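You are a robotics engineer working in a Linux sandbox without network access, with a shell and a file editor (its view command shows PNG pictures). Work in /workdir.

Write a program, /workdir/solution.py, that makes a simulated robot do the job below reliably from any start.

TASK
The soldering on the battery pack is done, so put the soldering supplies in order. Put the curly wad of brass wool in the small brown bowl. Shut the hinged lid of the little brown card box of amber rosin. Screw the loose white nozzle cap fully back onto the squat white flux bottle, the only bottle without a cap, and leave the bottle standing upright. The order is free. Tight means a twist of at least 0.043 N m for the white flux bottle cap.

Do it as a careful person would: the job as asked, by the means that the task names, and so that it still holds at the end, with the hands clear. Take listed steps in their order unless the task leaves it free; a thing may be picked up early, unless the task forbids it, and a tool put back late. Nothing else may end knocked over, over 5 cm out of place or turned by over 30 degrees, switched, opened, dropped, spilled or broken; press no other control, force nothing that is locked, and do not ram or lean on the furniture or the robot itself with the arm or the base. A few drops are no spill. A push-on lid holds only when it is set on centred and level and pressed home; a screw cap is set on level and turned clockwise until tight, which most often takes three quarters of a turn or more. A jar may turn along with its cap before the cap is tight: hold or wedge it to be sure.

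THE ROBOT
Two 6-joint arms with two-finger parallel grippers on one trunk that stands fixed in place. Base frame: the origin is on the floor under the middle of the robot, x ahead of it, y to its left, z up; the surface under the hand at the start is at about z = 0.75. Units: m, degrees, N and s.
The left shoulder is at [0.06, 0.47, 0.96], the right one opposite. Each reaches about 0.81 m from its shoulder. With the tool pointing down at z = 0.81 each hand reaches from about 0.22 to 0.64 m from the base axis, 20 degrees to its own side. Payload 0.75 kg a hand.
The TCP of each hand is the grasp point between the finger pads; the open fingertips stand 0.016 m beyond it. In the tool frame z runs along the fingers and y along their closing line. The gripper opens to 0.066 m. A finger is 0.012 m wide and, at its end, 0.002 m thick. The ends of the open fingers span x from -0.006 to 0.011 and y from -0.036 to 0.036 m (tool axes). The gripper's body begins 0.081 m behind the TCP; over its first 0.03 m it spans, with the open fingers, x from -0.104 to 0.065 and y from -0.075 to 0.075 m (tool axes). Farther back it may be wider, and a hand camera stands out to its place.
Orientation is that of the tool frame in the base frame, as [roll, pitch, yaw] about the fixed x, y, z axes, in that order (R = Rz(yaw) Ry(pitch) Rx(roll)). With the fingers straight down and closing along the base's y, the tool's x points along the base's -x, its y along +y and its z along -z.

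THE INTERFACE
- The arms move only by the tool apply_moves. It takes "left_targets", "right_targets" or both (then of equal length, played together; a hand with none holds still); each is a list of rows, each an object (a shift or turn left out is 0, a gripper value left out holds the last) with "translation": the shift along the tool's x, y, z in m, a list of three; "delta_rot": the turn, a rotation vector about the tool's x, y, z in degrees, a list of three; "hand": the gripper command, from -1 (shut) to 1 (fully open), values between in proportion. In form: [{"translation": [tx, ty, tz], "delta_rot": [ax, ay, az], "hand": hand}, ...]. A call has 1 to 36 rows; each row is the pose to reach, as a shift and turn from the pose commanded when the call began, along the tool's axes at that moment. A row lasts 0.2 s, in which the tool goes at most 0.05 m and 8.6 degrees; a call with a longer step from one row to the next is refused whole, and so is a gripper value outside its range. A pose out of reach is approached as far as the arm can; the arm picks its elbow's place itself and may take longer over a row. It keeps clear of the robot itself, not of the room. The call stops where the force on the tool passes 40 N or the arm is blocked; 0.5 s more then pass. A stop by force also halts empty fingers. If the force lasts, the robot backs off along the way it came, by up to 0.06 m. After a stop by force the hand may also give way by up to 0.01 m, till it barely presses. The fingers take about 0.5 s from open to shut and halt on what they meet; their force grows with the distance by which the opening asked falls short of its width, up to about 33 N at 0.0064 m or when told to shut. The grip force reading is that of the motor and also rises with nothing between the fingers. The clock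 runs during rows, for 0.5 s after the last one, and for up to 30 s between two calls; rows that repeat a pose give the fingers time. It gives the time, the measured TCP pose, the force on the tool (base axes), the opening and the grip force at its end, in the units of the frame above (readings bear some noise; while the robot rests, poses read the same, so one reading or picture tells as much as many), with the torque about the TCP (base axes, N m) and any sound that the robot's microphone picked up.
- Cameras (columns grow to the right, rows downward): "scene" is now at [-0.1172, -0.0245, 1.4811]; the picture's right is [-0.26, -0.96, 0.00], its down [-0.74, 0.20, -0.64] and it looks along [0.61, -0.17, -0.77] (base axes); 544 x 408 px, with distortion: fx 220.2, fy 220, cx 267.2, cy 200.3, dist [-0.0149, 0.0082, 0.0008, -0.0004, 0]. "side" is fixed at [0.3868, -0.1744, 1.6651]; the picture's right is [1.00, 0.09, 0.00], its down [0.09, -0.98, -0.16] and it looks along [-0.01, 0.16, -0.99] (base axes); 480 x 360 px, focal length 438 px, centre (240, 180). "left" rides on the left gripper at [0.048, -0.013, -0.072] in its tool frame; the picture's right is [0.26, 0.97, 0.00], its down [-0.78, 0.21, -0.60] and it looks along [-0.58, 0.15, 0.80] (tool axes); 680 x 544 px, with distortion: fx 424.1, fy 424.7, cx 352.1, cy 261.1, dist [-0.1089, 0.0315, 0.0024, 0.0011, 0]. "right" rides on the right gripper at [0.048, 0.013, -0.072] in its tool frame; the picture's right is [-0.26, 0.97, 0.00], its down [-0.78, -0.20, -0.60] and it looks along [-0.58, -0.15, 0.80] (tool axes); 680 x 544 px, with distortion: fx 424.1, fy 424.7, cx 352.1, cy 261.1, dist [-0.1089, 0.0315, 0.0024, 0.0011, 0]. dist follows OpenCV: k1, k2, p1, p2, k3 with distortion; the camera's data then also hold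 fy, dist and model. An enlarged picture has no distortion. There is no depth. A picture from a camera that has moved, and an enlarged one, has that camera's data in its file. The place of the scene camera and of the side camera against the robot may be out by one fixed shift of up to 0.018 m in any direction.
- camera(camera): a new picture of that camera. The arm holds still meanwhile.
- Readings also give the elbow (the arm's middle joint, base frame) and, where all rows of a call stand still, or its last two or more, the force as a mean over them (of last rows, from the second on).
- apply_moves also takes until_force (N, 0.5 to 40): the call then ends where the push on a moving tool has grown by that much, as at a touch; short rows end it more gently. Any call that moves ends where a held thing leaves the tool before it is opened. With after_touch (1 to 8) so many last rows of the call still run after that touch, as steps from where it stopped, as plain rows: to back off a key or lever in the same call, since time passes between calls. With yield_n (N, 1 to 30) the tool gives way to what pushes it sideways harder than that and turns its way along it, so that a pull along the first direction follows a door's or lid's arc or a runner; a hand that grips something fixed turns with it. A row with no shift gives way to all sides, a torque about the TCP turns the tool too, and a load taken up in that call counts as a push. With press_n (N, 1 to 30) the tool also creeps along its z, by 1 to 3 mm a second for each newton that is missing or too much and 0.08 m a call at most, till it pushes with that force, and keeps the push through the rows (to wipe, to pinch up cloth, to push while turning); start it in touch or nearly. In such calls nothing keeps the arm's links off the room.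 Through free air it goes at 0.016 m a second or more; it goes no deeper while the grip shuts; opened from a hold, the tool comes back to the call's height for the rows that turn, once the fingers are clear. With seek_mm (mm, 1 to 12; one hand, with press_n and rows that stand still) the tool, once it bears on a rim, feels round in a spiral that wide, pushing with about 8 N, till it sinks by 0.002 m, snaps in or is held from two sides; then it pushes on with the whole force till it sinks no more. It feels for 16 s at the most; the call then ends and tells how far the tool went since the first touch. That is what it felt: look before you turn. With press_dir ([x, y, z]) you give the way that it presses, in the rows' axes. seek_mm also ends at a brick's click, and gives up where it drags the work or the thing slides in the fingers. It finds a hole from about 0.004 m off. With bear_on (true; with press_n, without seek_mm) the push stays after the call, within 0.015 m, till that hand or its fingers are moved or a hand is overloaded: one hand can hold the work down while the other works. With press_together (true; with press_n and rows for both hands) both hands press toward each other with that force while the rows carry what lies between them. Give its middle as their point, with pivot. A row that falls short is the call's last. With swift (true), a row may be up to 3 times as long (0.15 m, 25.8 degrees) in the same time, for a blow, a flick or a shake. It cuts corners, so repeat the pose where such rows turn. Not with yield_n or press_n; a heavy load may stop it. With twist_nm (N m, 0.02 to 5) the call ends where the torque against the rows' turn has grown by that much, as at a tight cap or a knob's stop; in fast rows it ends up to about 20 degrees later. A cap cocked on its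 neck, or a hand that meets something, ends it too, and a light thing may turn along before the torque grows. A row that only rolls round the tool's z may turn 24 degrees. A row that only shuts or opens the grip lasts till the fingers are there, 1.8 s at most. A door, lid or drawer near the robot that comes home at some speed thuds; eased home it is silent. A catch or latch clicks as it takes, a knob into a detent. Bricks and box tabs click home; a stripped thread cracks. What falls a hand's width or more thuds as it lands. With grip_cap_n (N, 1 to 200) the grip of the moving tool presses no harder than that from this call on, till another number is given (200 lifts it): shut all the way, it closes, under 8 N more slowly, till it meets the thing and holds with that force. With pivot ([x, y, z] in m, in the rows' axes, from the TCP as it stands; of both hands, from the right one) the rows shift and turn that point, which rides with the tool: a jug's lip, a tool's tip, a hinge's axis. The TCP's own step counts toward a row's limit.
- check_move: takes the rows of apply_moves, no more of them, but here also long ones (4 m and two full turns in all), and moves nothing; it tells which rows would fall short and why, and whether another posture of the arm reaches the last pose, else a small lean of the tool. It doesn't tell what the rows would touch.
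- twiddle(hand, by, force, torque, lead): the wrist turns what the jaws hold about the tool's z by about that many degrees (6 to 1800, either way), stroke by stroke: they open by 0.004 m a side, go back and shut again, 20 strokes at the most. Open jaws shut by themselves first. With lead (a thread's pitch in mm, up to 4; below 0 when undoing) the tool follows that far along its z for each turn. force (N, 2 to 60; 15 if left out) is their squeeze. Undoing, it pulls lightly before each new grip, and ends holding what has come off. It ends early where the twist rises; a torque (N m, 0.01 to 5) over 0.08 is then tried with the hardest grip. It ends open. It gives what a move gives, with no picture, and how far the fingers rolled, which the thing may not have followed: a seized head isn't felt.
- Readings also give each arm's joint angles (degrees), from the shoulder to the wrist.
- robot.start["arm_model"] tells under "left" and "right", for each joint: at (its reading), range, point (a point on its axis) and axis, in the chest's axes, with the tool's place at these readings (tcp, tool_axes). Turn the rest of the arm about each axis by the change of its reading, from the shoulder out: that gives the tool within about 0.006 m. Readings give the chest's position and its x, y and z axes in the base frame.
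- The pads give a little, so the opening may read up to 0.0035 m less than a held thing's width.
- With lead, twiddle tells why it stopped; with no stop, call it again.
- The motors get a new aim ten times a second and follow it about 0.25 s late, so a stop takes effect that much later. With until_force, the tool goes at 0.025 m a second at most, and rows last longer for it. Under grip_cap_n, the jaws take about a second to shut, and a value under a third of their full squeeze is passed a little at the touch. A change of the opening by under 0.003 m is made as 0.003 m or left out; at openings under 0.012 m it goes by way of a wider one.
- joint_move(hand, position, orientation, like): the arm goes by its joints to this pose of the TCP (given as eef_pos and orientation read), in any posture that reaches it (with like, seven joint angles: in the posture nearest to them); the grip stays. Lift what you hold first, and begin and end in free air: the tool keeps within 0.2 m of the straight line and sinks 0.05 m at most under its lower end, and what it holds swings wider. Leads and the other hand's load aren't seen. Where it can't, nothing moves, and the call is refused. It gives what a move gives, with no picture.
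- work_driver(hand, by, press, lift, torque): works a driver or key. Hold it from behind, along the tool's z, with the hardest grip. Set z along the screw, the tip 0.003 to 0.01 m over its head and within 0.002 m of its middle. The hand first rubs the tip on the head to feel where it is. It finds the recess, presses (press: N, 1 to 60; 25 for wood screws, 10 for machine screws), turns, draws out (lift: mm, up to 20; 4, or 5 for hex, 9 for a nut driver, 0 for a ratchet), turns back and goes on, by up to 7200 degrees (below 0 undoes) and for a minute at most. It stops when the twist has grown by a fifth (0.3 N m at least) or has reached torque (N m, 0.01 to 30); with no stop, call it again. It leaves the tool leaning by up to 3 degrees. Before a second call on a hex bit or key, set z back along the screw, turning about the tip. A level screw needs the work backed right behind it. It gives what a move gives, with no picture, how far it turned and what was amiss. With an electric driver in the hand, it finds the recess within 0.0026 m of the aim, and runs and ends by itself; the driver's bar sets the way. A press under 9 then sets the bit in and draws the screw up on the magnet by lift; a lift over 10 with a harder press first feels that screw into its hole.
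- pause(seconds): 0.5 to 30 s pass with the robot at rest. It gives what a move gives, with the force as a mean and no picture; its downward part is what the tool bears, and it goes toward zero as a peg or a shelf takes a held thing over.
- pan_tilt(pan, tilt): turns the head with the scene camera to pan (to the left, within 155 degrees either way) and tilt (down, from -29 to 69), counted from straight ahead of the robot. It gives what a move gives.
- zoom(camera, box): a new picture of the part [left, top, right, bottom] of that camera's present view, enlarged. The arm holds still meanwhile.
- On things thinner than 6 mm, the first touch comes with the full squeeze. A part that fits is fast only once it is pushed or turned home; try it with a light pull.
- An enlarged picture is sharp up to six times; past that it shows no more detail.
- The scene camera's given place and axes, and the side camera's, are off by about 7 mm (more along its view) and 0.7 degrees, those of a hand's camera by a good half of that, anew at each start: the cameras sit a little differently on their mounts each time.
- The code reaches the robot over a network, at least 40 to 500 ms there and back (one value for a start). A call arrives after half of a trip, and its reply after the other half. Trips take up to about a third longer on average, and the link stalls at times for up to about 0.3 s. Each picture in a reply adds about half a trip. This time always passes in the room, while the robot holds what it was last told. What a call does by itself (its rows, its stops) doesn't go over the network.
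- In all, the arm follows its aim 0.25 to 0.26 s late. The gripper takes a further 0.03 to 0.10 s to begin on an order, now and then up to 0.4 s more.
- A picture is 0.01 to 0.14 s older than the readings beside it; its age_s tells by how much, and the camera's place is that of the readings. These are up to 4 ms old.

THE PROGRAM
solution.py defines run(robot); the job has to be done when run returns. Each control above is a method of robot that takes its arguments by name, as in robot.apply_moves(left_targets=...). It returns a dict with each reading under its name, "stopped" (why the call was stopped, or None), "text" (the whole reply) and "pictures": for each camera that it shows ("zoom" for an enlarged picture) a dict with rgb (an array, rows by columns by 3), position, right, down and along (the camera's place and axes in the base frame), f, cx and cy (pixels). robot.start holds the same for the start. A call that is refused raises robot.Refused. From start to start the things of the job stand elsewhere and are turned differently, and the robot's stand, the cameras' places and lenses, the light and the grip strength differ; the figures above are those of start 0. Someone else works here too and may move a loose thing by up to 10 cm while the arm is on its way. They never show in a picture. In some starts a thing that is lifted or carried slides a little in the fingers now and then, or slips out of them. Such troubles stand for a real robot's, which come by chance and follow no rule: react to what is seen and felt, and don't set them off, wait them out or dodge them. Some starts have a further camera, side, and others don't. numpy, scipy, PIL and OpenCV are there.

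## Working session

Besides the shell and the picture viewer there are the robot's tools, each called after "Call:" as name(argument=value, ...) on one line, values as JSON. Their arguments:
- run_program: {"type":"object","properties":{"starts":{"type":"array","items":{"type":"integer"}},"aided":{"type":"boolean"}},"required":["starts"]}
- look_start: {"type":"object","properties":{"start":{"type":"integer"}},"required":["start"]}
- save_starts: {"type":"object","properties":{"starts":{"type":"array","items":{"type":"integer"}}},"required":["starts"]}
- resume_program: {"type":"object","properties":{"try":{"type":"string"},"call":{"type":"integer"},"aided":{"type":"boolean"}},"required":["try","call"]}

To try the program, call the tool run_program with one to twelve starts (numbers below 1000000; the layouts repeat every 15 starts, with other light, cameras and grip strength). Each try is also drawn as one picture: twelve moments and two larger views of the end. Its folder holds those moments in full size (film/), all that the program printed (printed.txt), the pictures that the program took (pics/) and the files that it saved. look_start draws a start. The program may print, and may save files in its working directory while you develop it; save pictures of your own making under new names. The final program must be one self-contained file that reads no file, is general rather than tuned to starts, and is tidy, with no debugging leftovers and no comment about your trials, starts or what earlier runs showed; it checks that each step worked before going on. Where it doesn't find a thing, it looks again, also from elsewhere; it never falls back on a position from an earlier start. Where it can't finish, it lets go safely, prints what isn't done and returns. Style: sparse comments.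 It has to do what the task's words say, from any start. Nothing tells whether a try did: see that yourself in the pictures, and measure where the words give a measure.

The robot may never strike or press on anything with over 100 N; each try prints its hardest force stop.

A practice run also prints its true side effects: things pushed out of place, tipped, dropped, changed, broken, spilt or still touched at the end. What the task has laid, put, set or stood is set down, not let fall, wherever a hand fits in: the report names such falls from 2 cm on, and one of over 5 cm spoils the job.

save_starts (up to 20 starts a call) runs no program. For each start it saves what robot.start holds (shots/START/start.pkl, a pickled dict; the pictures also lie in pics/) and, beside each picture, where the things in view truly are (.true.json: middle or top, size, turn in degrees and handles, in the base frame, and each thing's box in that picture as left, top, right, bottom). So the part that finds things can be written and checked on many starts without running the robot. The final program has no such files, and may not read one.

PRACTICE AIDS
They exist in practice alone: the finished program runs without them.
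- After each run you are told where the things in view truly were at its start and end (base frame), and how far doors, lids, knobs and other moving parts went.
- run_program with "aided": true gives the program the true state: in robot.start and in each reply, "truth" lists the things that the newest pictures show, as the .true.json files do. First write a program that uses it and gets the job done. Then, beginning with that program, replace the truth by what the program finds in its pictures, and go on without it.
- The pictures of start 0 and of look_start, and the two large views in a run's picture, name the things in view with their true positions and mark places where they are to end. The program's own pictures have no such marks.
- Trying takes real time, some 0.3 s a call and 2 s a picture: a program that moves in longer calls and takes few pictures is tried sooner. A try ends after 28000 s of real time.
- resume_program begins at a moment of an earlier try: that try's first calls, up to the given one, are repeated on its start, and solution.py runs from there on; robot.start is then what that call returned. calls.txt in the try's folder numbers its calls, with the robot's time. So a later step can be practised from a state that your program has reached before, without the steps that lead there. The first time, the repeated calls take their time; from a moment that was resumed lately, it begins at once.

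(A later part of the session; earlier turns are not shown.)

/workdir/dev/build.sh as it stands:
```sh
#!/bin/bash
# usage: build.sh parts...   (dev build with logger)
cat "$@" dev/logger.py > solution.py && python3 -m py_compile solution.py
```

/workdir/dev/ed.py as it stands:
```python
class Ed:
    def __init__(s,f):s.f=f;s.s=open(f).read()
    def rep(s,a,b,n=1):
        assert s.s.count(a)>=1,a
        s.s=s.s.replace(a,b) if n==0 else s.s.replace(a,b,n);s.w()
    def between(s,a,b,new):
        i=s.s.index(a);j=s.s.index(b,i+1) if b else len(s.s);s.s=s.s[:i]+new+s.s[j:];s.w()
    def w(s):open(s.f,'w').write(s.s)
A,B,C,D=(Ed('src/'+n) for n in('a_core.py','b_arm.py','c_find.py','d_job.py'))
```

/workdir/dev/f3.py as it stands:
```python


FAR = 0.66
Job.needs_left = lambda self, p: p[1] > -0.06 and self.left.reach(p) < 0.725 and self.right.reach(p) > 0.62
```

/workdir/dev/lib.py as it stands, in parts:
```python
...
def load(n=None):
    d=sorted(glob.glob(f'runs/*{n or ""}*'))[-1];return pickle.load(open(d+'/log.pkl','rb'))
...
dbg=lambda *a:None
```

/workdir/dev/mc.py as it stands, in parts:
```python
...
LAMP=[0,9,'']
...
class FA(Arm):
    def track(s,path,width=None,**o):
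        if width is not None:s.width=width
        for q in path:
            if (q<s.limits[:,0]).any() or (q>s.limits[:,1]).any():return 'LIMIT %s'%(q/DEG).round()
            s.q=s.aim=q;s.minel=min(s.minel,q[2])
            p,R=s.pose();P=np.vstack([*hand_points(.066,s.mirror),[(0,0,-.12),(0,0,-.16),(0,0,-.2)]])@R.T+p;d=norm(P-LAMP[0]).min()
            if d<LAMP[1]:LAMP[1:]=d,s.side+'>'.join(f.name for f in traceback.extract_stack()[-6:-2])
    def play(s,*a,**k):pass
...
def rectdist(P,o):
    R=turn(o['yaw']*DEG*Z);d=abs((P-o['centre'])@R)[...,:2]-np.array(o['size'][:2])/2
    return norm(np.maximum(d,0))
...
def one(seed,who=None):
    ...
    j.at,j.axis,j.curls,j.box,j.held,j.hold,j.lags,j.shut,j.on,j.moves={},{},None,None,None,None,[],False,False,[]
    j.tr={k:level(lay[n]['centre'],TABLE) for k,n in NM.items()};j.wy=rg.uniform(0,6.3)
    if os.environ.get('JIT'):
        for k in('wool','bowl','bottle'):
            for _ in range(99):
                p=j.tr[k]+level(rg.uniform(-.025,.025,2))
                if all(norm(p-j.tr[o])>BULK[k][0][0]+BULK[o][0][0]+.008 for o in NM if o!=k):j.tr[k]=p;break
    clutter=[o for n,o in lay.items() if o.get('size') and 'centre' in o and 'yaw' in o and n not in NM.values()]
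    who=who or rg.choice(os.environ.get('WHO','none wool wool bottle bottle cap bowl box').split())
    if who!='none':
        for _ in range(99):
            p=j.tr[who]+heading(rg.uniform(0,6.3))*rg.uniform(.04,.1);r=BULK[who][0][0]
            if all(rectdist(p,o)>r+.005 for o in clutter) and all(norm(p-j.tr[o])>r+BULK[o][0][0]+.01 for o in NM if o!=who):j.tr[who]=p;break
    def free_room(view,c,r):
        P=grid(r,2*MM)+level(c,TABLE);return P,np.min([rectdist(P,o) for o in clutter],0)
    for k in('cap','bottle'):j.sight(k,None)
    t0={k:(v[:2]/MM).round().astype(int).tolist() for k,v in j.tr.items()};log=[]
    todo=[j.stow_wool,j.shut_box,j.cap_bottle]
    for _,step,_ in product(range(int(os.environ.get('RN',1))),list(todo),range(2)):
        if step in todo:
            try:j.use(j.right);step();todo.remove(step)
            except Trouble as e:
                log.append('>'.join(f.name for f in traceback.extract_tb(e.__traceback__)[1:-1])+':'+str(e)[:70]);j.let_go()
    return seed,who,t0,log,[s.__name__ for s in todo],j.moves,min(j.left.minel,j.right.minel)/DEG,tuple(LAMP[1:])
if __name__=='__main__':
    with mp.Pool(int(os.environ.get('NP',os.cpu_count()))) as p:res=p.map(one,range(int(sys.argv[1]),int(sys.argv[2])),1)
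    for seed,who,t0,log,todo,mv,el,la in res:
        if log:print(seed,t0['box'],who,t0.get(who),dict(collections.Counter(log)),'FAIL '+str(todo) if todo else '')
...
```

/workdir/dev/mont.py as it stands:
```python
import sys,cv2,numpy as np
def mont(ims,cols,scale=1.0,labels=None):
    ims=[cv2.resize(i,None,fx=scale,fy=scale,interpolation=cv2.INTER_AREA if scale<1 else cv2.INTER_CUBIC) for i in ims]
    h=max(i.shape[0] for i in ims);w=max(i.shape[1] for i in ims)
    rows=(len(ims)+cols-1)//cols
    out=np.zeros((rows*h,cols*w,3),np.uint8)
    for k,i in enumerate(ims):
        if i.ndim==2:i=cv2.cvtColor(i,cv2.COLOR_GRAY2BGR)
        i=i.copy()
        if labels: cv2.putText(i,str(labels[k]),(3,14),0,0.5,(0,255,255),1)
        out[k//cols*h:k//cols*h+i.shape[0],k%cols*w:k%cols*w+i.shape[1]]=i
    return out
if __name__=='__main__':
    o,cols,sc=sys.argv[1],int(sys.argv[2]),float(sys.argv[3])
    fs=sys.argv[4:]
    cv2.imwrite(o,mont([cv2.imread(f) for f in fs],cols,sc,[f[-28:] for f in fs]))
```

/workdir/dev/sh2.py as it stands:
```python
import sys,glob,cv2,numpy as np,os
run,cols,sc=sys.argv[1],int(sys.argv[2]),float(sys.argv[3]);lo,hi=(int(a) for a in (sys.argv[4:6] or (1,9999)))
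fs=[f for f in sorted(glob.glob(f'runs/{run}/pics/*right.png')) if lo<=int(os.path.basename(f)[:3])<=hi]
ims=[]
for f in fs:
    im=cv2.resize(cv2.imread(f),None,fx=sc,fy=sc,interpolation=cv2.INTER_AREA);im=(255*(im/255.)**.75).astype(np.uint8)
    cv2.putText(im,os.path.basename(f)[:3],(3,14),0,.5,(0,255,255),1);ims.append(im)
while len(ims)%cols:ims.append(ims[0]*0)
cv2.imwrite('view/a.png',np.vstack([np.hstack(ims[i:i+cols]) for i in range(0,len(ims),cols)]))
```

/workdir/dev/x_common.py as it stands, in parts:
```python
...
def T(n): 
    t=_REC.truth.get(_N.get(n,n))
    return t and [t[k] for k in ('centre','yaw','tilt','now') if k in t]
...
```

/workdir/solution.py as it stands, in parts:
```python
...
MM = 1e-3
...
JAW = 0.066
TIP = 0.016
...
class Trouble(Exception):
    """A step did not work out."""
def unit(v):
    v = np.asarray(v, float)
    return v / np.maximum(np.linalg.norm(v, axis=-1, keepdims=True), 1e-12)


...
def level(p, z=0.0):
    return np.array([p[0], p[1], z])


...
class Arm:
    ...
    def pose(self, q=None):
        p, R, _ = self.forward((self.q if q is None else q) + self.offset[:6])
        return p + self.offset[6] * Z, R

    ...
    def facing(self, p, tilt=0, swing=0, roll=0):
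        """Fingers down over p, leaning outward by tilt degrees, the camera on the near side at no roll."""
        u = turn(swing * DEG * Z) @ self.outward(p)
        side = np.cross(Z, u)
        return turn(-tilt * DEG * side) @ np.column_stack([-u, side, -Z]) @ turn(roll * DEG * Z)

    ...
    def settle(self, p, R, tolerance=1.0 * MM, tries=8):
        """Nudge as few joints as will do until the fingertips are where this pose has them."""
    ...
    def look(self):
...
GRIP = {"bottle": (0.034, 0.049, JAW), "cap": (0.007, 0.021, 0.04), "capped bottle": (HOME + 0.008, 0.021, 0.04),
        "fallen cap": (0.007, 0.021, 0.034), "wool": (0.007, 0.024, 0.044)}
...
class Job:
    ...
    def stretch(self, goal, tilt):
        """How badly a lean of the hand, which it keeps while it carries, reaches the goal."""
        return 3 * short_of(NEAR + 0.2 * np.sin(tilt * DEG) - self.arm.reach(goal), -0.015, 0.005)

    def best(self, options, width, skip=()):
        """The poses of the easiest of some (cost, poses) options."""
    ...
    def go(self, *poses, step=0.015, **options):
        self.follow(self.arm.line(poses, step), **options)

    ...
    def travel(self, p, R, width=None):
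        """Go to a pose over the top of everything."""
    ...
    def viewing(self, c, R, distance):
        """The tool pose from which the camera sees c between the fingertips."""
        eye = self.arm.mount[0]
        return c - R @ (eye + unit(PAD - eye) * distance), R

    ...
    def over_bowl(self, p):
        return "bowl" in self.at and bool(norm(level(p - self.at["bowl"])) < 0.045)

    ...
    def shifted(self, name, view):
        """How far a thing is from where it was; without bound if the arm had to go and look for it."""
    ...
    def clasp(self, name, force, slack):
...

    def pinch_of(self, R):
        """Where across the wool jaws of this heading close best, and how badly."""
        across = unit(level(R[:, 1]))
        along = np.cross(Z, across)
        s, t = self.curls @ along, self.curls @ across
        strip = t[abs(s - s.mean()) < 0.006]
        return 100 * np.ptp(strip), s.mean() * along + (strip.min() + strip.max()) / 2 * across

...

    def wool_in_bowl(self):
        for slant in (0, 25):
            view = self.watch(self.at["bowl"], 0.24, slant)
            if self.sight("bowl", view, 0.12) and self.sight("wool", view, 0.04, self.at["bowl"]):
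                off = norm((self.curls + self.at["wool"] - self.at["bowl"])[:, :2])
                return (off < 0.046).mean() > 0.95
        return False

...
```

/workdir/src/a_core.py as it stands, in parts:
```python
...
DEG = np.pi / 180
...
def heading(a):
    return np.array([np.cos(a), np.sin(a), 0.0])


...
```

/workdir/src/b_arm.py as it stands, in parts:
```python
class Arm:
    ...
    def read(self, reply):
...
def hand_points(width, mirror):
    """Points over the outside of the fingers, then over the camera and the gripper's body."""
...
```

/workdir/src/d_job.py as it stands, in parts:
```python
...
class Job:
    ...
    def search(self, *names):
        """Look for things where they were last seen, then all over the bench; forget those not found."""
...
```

View /workdir/view/b.png

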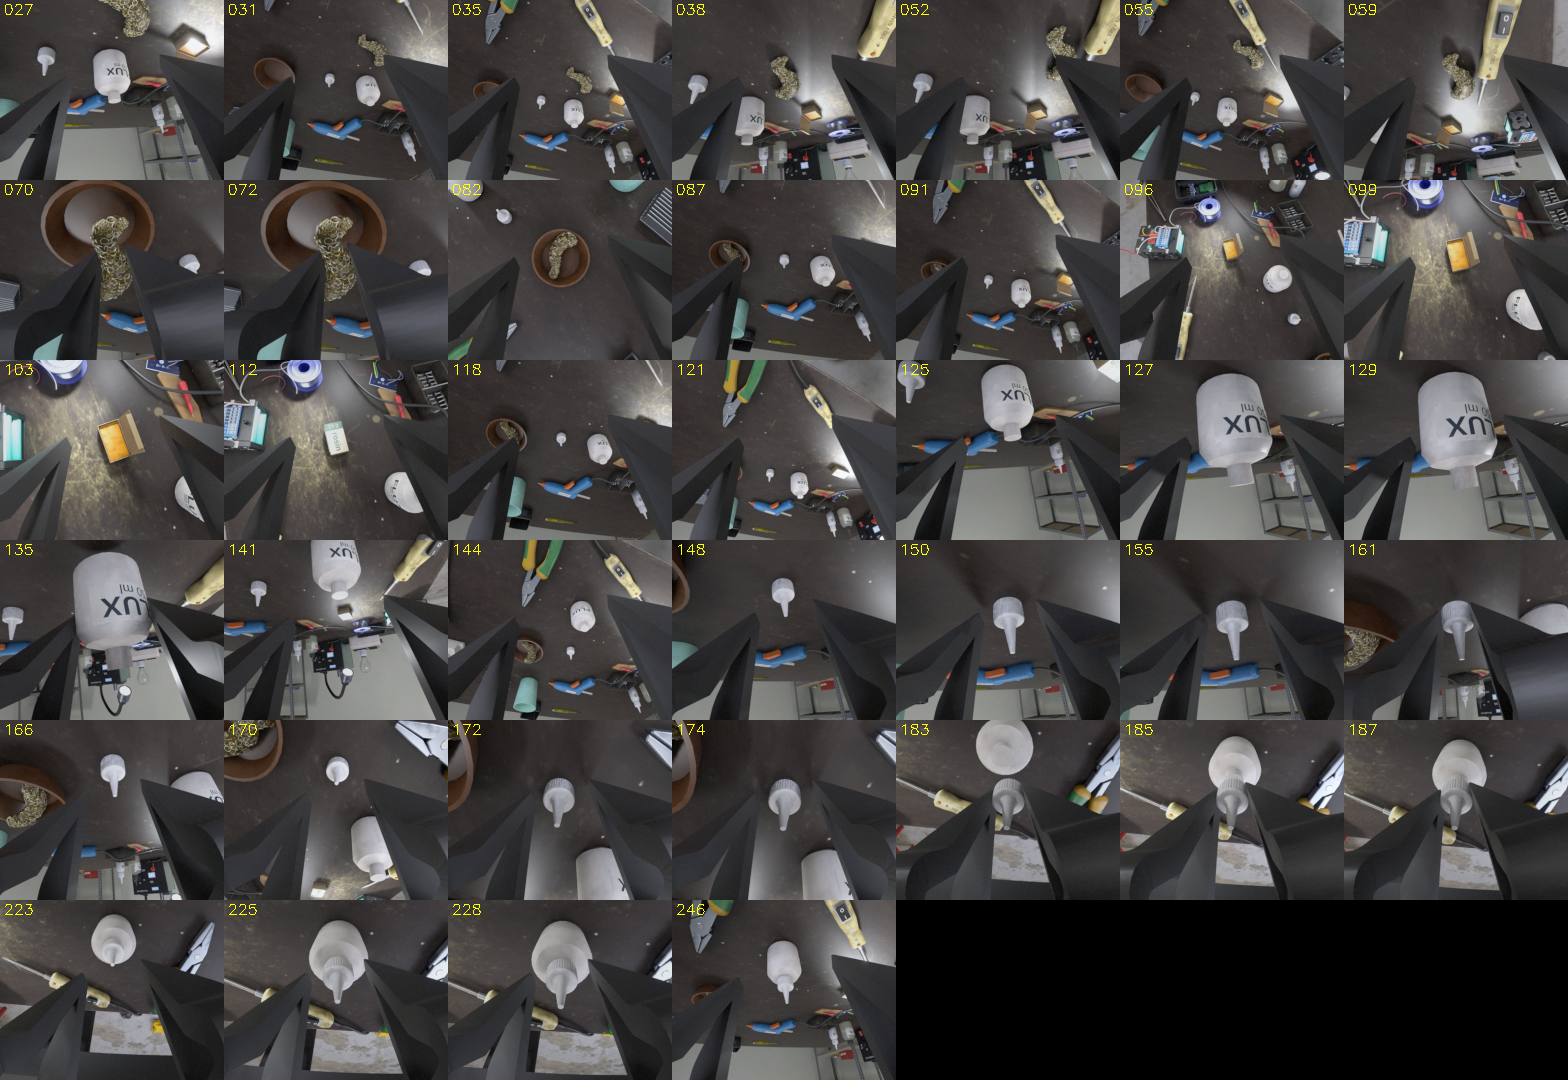

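```bash
cd /workdir && python3 - <<'E'
exec(open('dev/ed.py').read())
M=Ed('dev/mc.py')
M.rep("""            if d<LAMP[1]""","""            if p[2]<.87:
                for part,H in zip(('finger','body'),hand_points(s.width,s.mirror)):
                    H=H@R.T+p
                    for n,o in CL.items():
                        g=np.hypot(rectdist(H,o),np.maximum(H[:,2]-o['centre'][2]-o['size'][2]/2,0)).min()
                        if g<.008:
                            k=(n,part,'>'.join(f.name for f in traceback.extract_stack() if f.name in('take_wool','take','carry_low','put','sweep_lid','seat_cap')));CLOSE[k]=min(CLOSE.get(k,9),int(g*1e3))
            if d<LAMP[1]""")
M.rep("LAMP=[0","CL={};CLOSE={}\nLAMP=[0")
M.rep("    who=who or","""    CL.clear();CLOSE.clear();CL.update({o['name']:o for o in clutter if o['name']!='soldering iron' and .2<o['centre'][0]<.8 and -.6<o['centre'][1]<.35})
    ir=lay['soldering iron'];u=heading(ir['yaw']*DEG)
    CL['iron handle']={'centre':ir['centre']+.04*u,'size':(.118,.022,.02),'yaw':ir['yaw']};CL['iron tip']={'centre':ir['centre']-.058*u,'size':(.082,.006,.006),'yaw':ir['yaw']}
    CL['switch']={'centre':np.array(lay['iron switch']['centre']),'size':(.02,.012,.006),'yaw':ir['yaw']}
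    who=who or""")
M.rep("tuple(LAMP[1:])","tuple(LAMP[1:]),dict(CLOSE)")
M.rep("mv,el,la in res:","mv,el,la,cl in res:\n        if cl:print(seed,who,t0.get(who),cl)")
M.rep("rectdist(p,o)>r+.005","rectdist(p,o)>(.024 if who=='wool' else r+.005)")
E
JIT=1 WHO="wool wool bottle" timeout 570 python3 dev/mc.py 0 150 | cut -c1-250
```

```text
0 wool [364, -90] {('iron handle', 'finger', 'take_wool'): 0}
9 [500, 70] bottle [659, 4] {'cap_bottle>bring_near>bring_within>take:there is no free way': 2} FAIL ['cap_bottle']
10 bottle [605, -21] {('glue gun', 'finger', 'take'): 4}
11 wool [459, -79] {('combination pliers', 'finger', 'put'): 2, ('combination pliers', 'finger', 'seat_cap>take'): 6}
24 wool [494, -142] {('combination pliers', 'finger', 'put'): 2}
26 wool [433, -114] {('combination pliers', 'finger', 'put'): 3, ('combination pliers', 'finger', 'seat_cap>take'): 6}
36 wool [485, -55] {('combination pliers', 'finger', 'seat_cap>take'): 5}
39 wool [483, -142] {('combination pliers', 'finger', 'put'): 2, ('combination pliers', 'finger', 'seat_cap>take'): 5}
41 bottle [614, -57] {('combination pliers', 'finger', 'put'): 2, ('combination pliers', 'finger', 'seat_cap>take'): 6}
51 [500, 70] bottle [666, 28] {'cap_bottle>bring_near>bring_within>take:there is no free way': 2} FAIL ['cap_bottle']
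55 bottle [512, 67] {('iron tip', 'finger', 'sweep_lid>sweep_lid'): 7}
56 bottle [654, -37] {('combination pliers', 'finger', 'put'): 4}
59 wool [417, -73] {('iron handle', 'finger', 'take_wool'): 4, ('combination pliers', 'finger', 'put'): 2, ('combination pliers', 'finger', 'seat_cap>take'): 5}
69 wool [528, -109] {('combination pliers', 'finger', 'put'): 2, ('combination pliers', 'finger', 'seat_cap>take'): 7}
71 wool [480, -124] {('combination pliers', 'finger', 'put'): 2, ('combination pliers', 'finger', 'seat_cap>take'): 6}
81 wool [544, -76] {('iron handle', 'finger', 'put'): 7}
86 wool [458, -79] {('combination pliers', 'finger', 'put'): 6, ('combination pliers', 'finger', 'seat_cap>take'): 5}
99 wool [501, -71] {('combination pliers', 'finger', 'seat_cap>take'): 5}
111 wool [516, -66] {('combination pliers', 'finger', 'put'): 2, ('combination pliers', 'finger', 'seat_cap>take'): 7}
114 bottle [610, -56] {('combination pliers', 'finger', 'seat_cap>take'): 6}
116 wool [481, -56] {('combination pliers', 'finger', 'seat_cap>take'): 6}
123 bottle [584, -5] {('iron handle', 'finger', 'put'): 7}
126 wool [508, -94] {('iron handle', 'finger', 'put'): 2}
129 wool [522, -98] {('combination pliers', 'finger', 'put'): 2, ('combination pliers', 'finger', 'seat_cap>take'): 6}
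130 wool [458, -39] {('iron handle', 'finger', 'put'): 6}
131 wool [443, -195] {('combination pliers', 'finger', 'take_wool'): 0, ('combination pliers', 'finger', 'put'): 5, ('combination pliers', 'finger', 'seat_cap>take'): 7}
134 bottle [620, -78] {('iron handle', 'finger', 'put'): 4}
141 bottle [596, -15] {('combination pliers', 'finger', 'seat_cap>take'): 7}
142 wool [412, -7] {('iron tip', 'finger', 'take_wool'): 7}
146 bottle [593, -10] {('combination pliers', 'finger', 'put'): 2, ('combination pliers', 'finger', 'seat_cap>take'): 5}
149 wool [474, -155] {('combination pliers', 'finger', 'put'): 4, ('combination pliers', 'finger', 'seat_cap>take'): 7}
[(0.081, 'leftbring_near>bring_within>take>travel'), (0.082, 'leftbring_near>bring_within>take>travel'), (0.083, 'leftbring_near>bring_within>take>travel'), (0.083, 'leftbring_near>bring_within>take>travel')]
150 troubled 2 failed 2 moves 3.02 elbow [42.41 50.4  55.5 ]
```

View /workdir/runs/034_start219/pics/059_right.png

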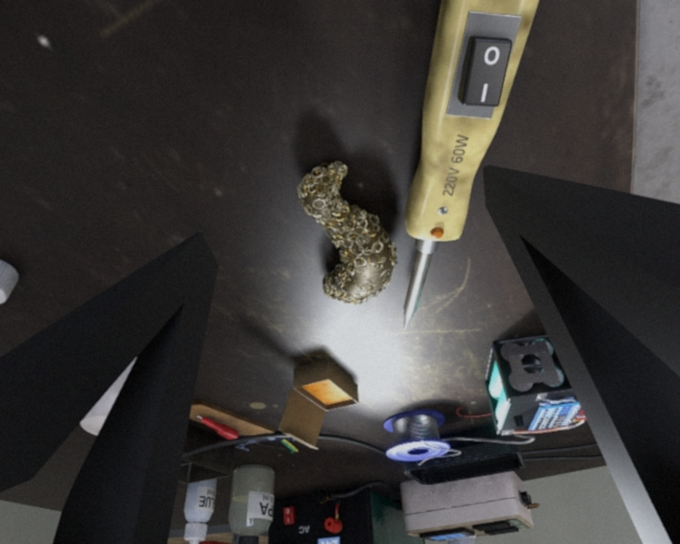

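```bash
cd /workdir && cat > dev/t20.py <<'E'
exec(open('dev/lib.py').read())
import re
ims=[];tags=[]
for d in sum((runs(a) for a in sys.argv[1:]),[]):
    t=open(f'runs/{d}/dbg.txt').read();m=re.search(r'\[(\d+)\] settled (\[.*?\])',t);i=int(m[1])
    L=load(d);im=L[i][2]['pictures']['right']['rgb'][130:390,240:500,::-1];ims.append((255*(im/255.)**.7).astype(np.uint8));tags.append(d[-3:])
cv2.imwrite('view/a.png',mont(ims,7,.85,tags))
E
python3 dev/t20.py '028*' '030*' '033*'
```

```text
(no output)
```

View /workdir/view/a.png

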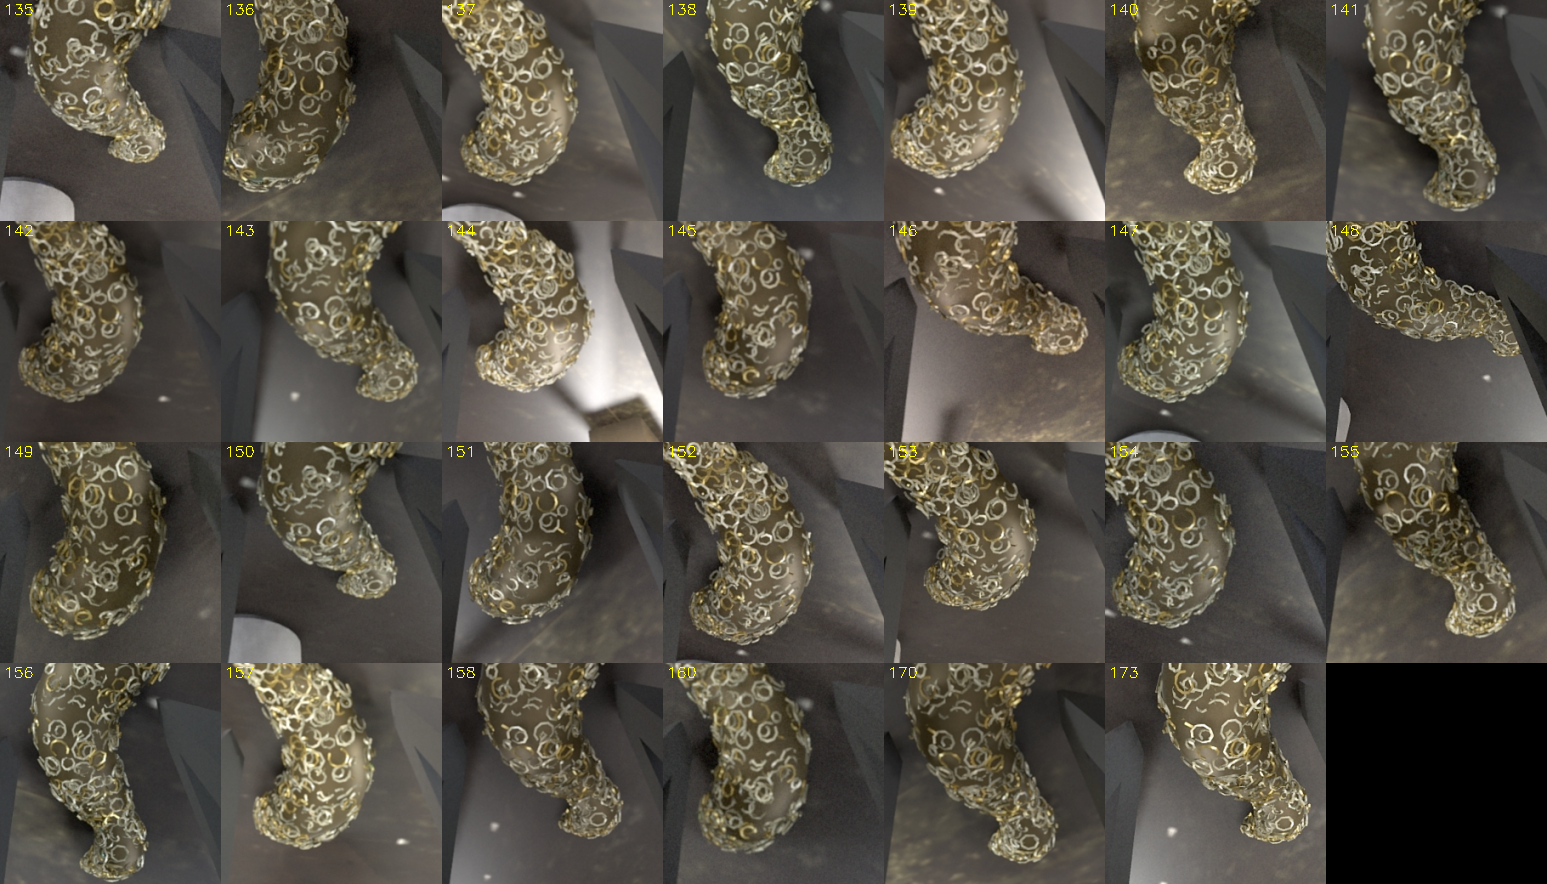

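```bash
cd /workdir && python3 - <<'E'
exec(open('dev/ed.py').read())
D.between('    def pinch_of(self, R):','    def wool_in_bowl','''    def pinch(self, R):
        """Where a tool of this orientation straddles the wool's middle, and the opening that it needs."""
        across = unit(level(R[:, 1]))
        along = np.cross(Z, across)
        s, t = self.curls @ along, self.curls @ across
        strip = t[abs(s - s.mean()) < 0.006]
        middle = self.at["wool"] + s.mean() * along + (strip.min() + strip.max()) / 2 * across
        width = np.ptp(strip) + 0.013
        tips = np.array([(x, y, TIP) for x in (-0.002, 0.008) for y in (-width / 2, width / 2)])
        return level(middle - R @ (0.003, 0, 0.012), middle[2] + MM - (tips @ R[2]).min()), width

    def take_wool(self):
        arm, rolls = self.arm, (0, 25, -25, 50, -50, 155, -155, 180)
        for _ in range(6):
            options = []
            for tilt, swing, roll in product(range(0, 50, 6), range(-75, 76, 15), rolls):
                R = arm.facing(self.at["wool"], tilt, swing, roll)
                g, width = self.pinch(R)
                cost = 100 * width - 1 + 5 * abs(R[2, 1]) + tilt / 60 + self.stretch(self.at["bowl"], tilt)
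                options.append((cost, [self.viewing(self.at["wool"], R, 0.19), (g - 0.04 * R[:, 2], R), (g, R)]))
            above, R = self.best(options, GRIP["wool"][2], ["wool"] + ["bowl"] * self.over_bowl(self.at["wool"]))[0]
            self.travel(above, R, JAW)
            if self.shifted("wool", arm.look()) > 0.015:
                continue
            g, width = self.pinch(R)
            self.go((g - 0.04 * R[:, 2], R), (g + 0.004 * Z, R), step=0.008, width=max(width, 0.035))
            arm.settle(g, R, MM, 2)
            dbg('settled', (arm.pose()[0] - g) / MM, width / MM, arm.look() and T('wool'))
            if self.clasp("wool", 14, 0.0085):
                return
        raise Trouble("the wool could not be gripped")

''')
D.rep('100 * width - 1 + 5','100 * width + 5')
E
dev/build.sh src/*.py dev/x_common.py dev/f3.py; sed -i 's/^Job.needs_left.*/&\nJob.cap_bottle_ = Job.cap_bottle\ndef cap_bottle(self):\n    self.survey(); self.bring_near("bottle")\nJob.cap_bottle = cap_bottle/' solution.py; python3 dev/sh2.py 034_start213 8 .28 95 999; cp view/a.png view/b.png; python3 dev/sh2.py 034_start212 8 .28 95 999
```

```text
(no output)
```

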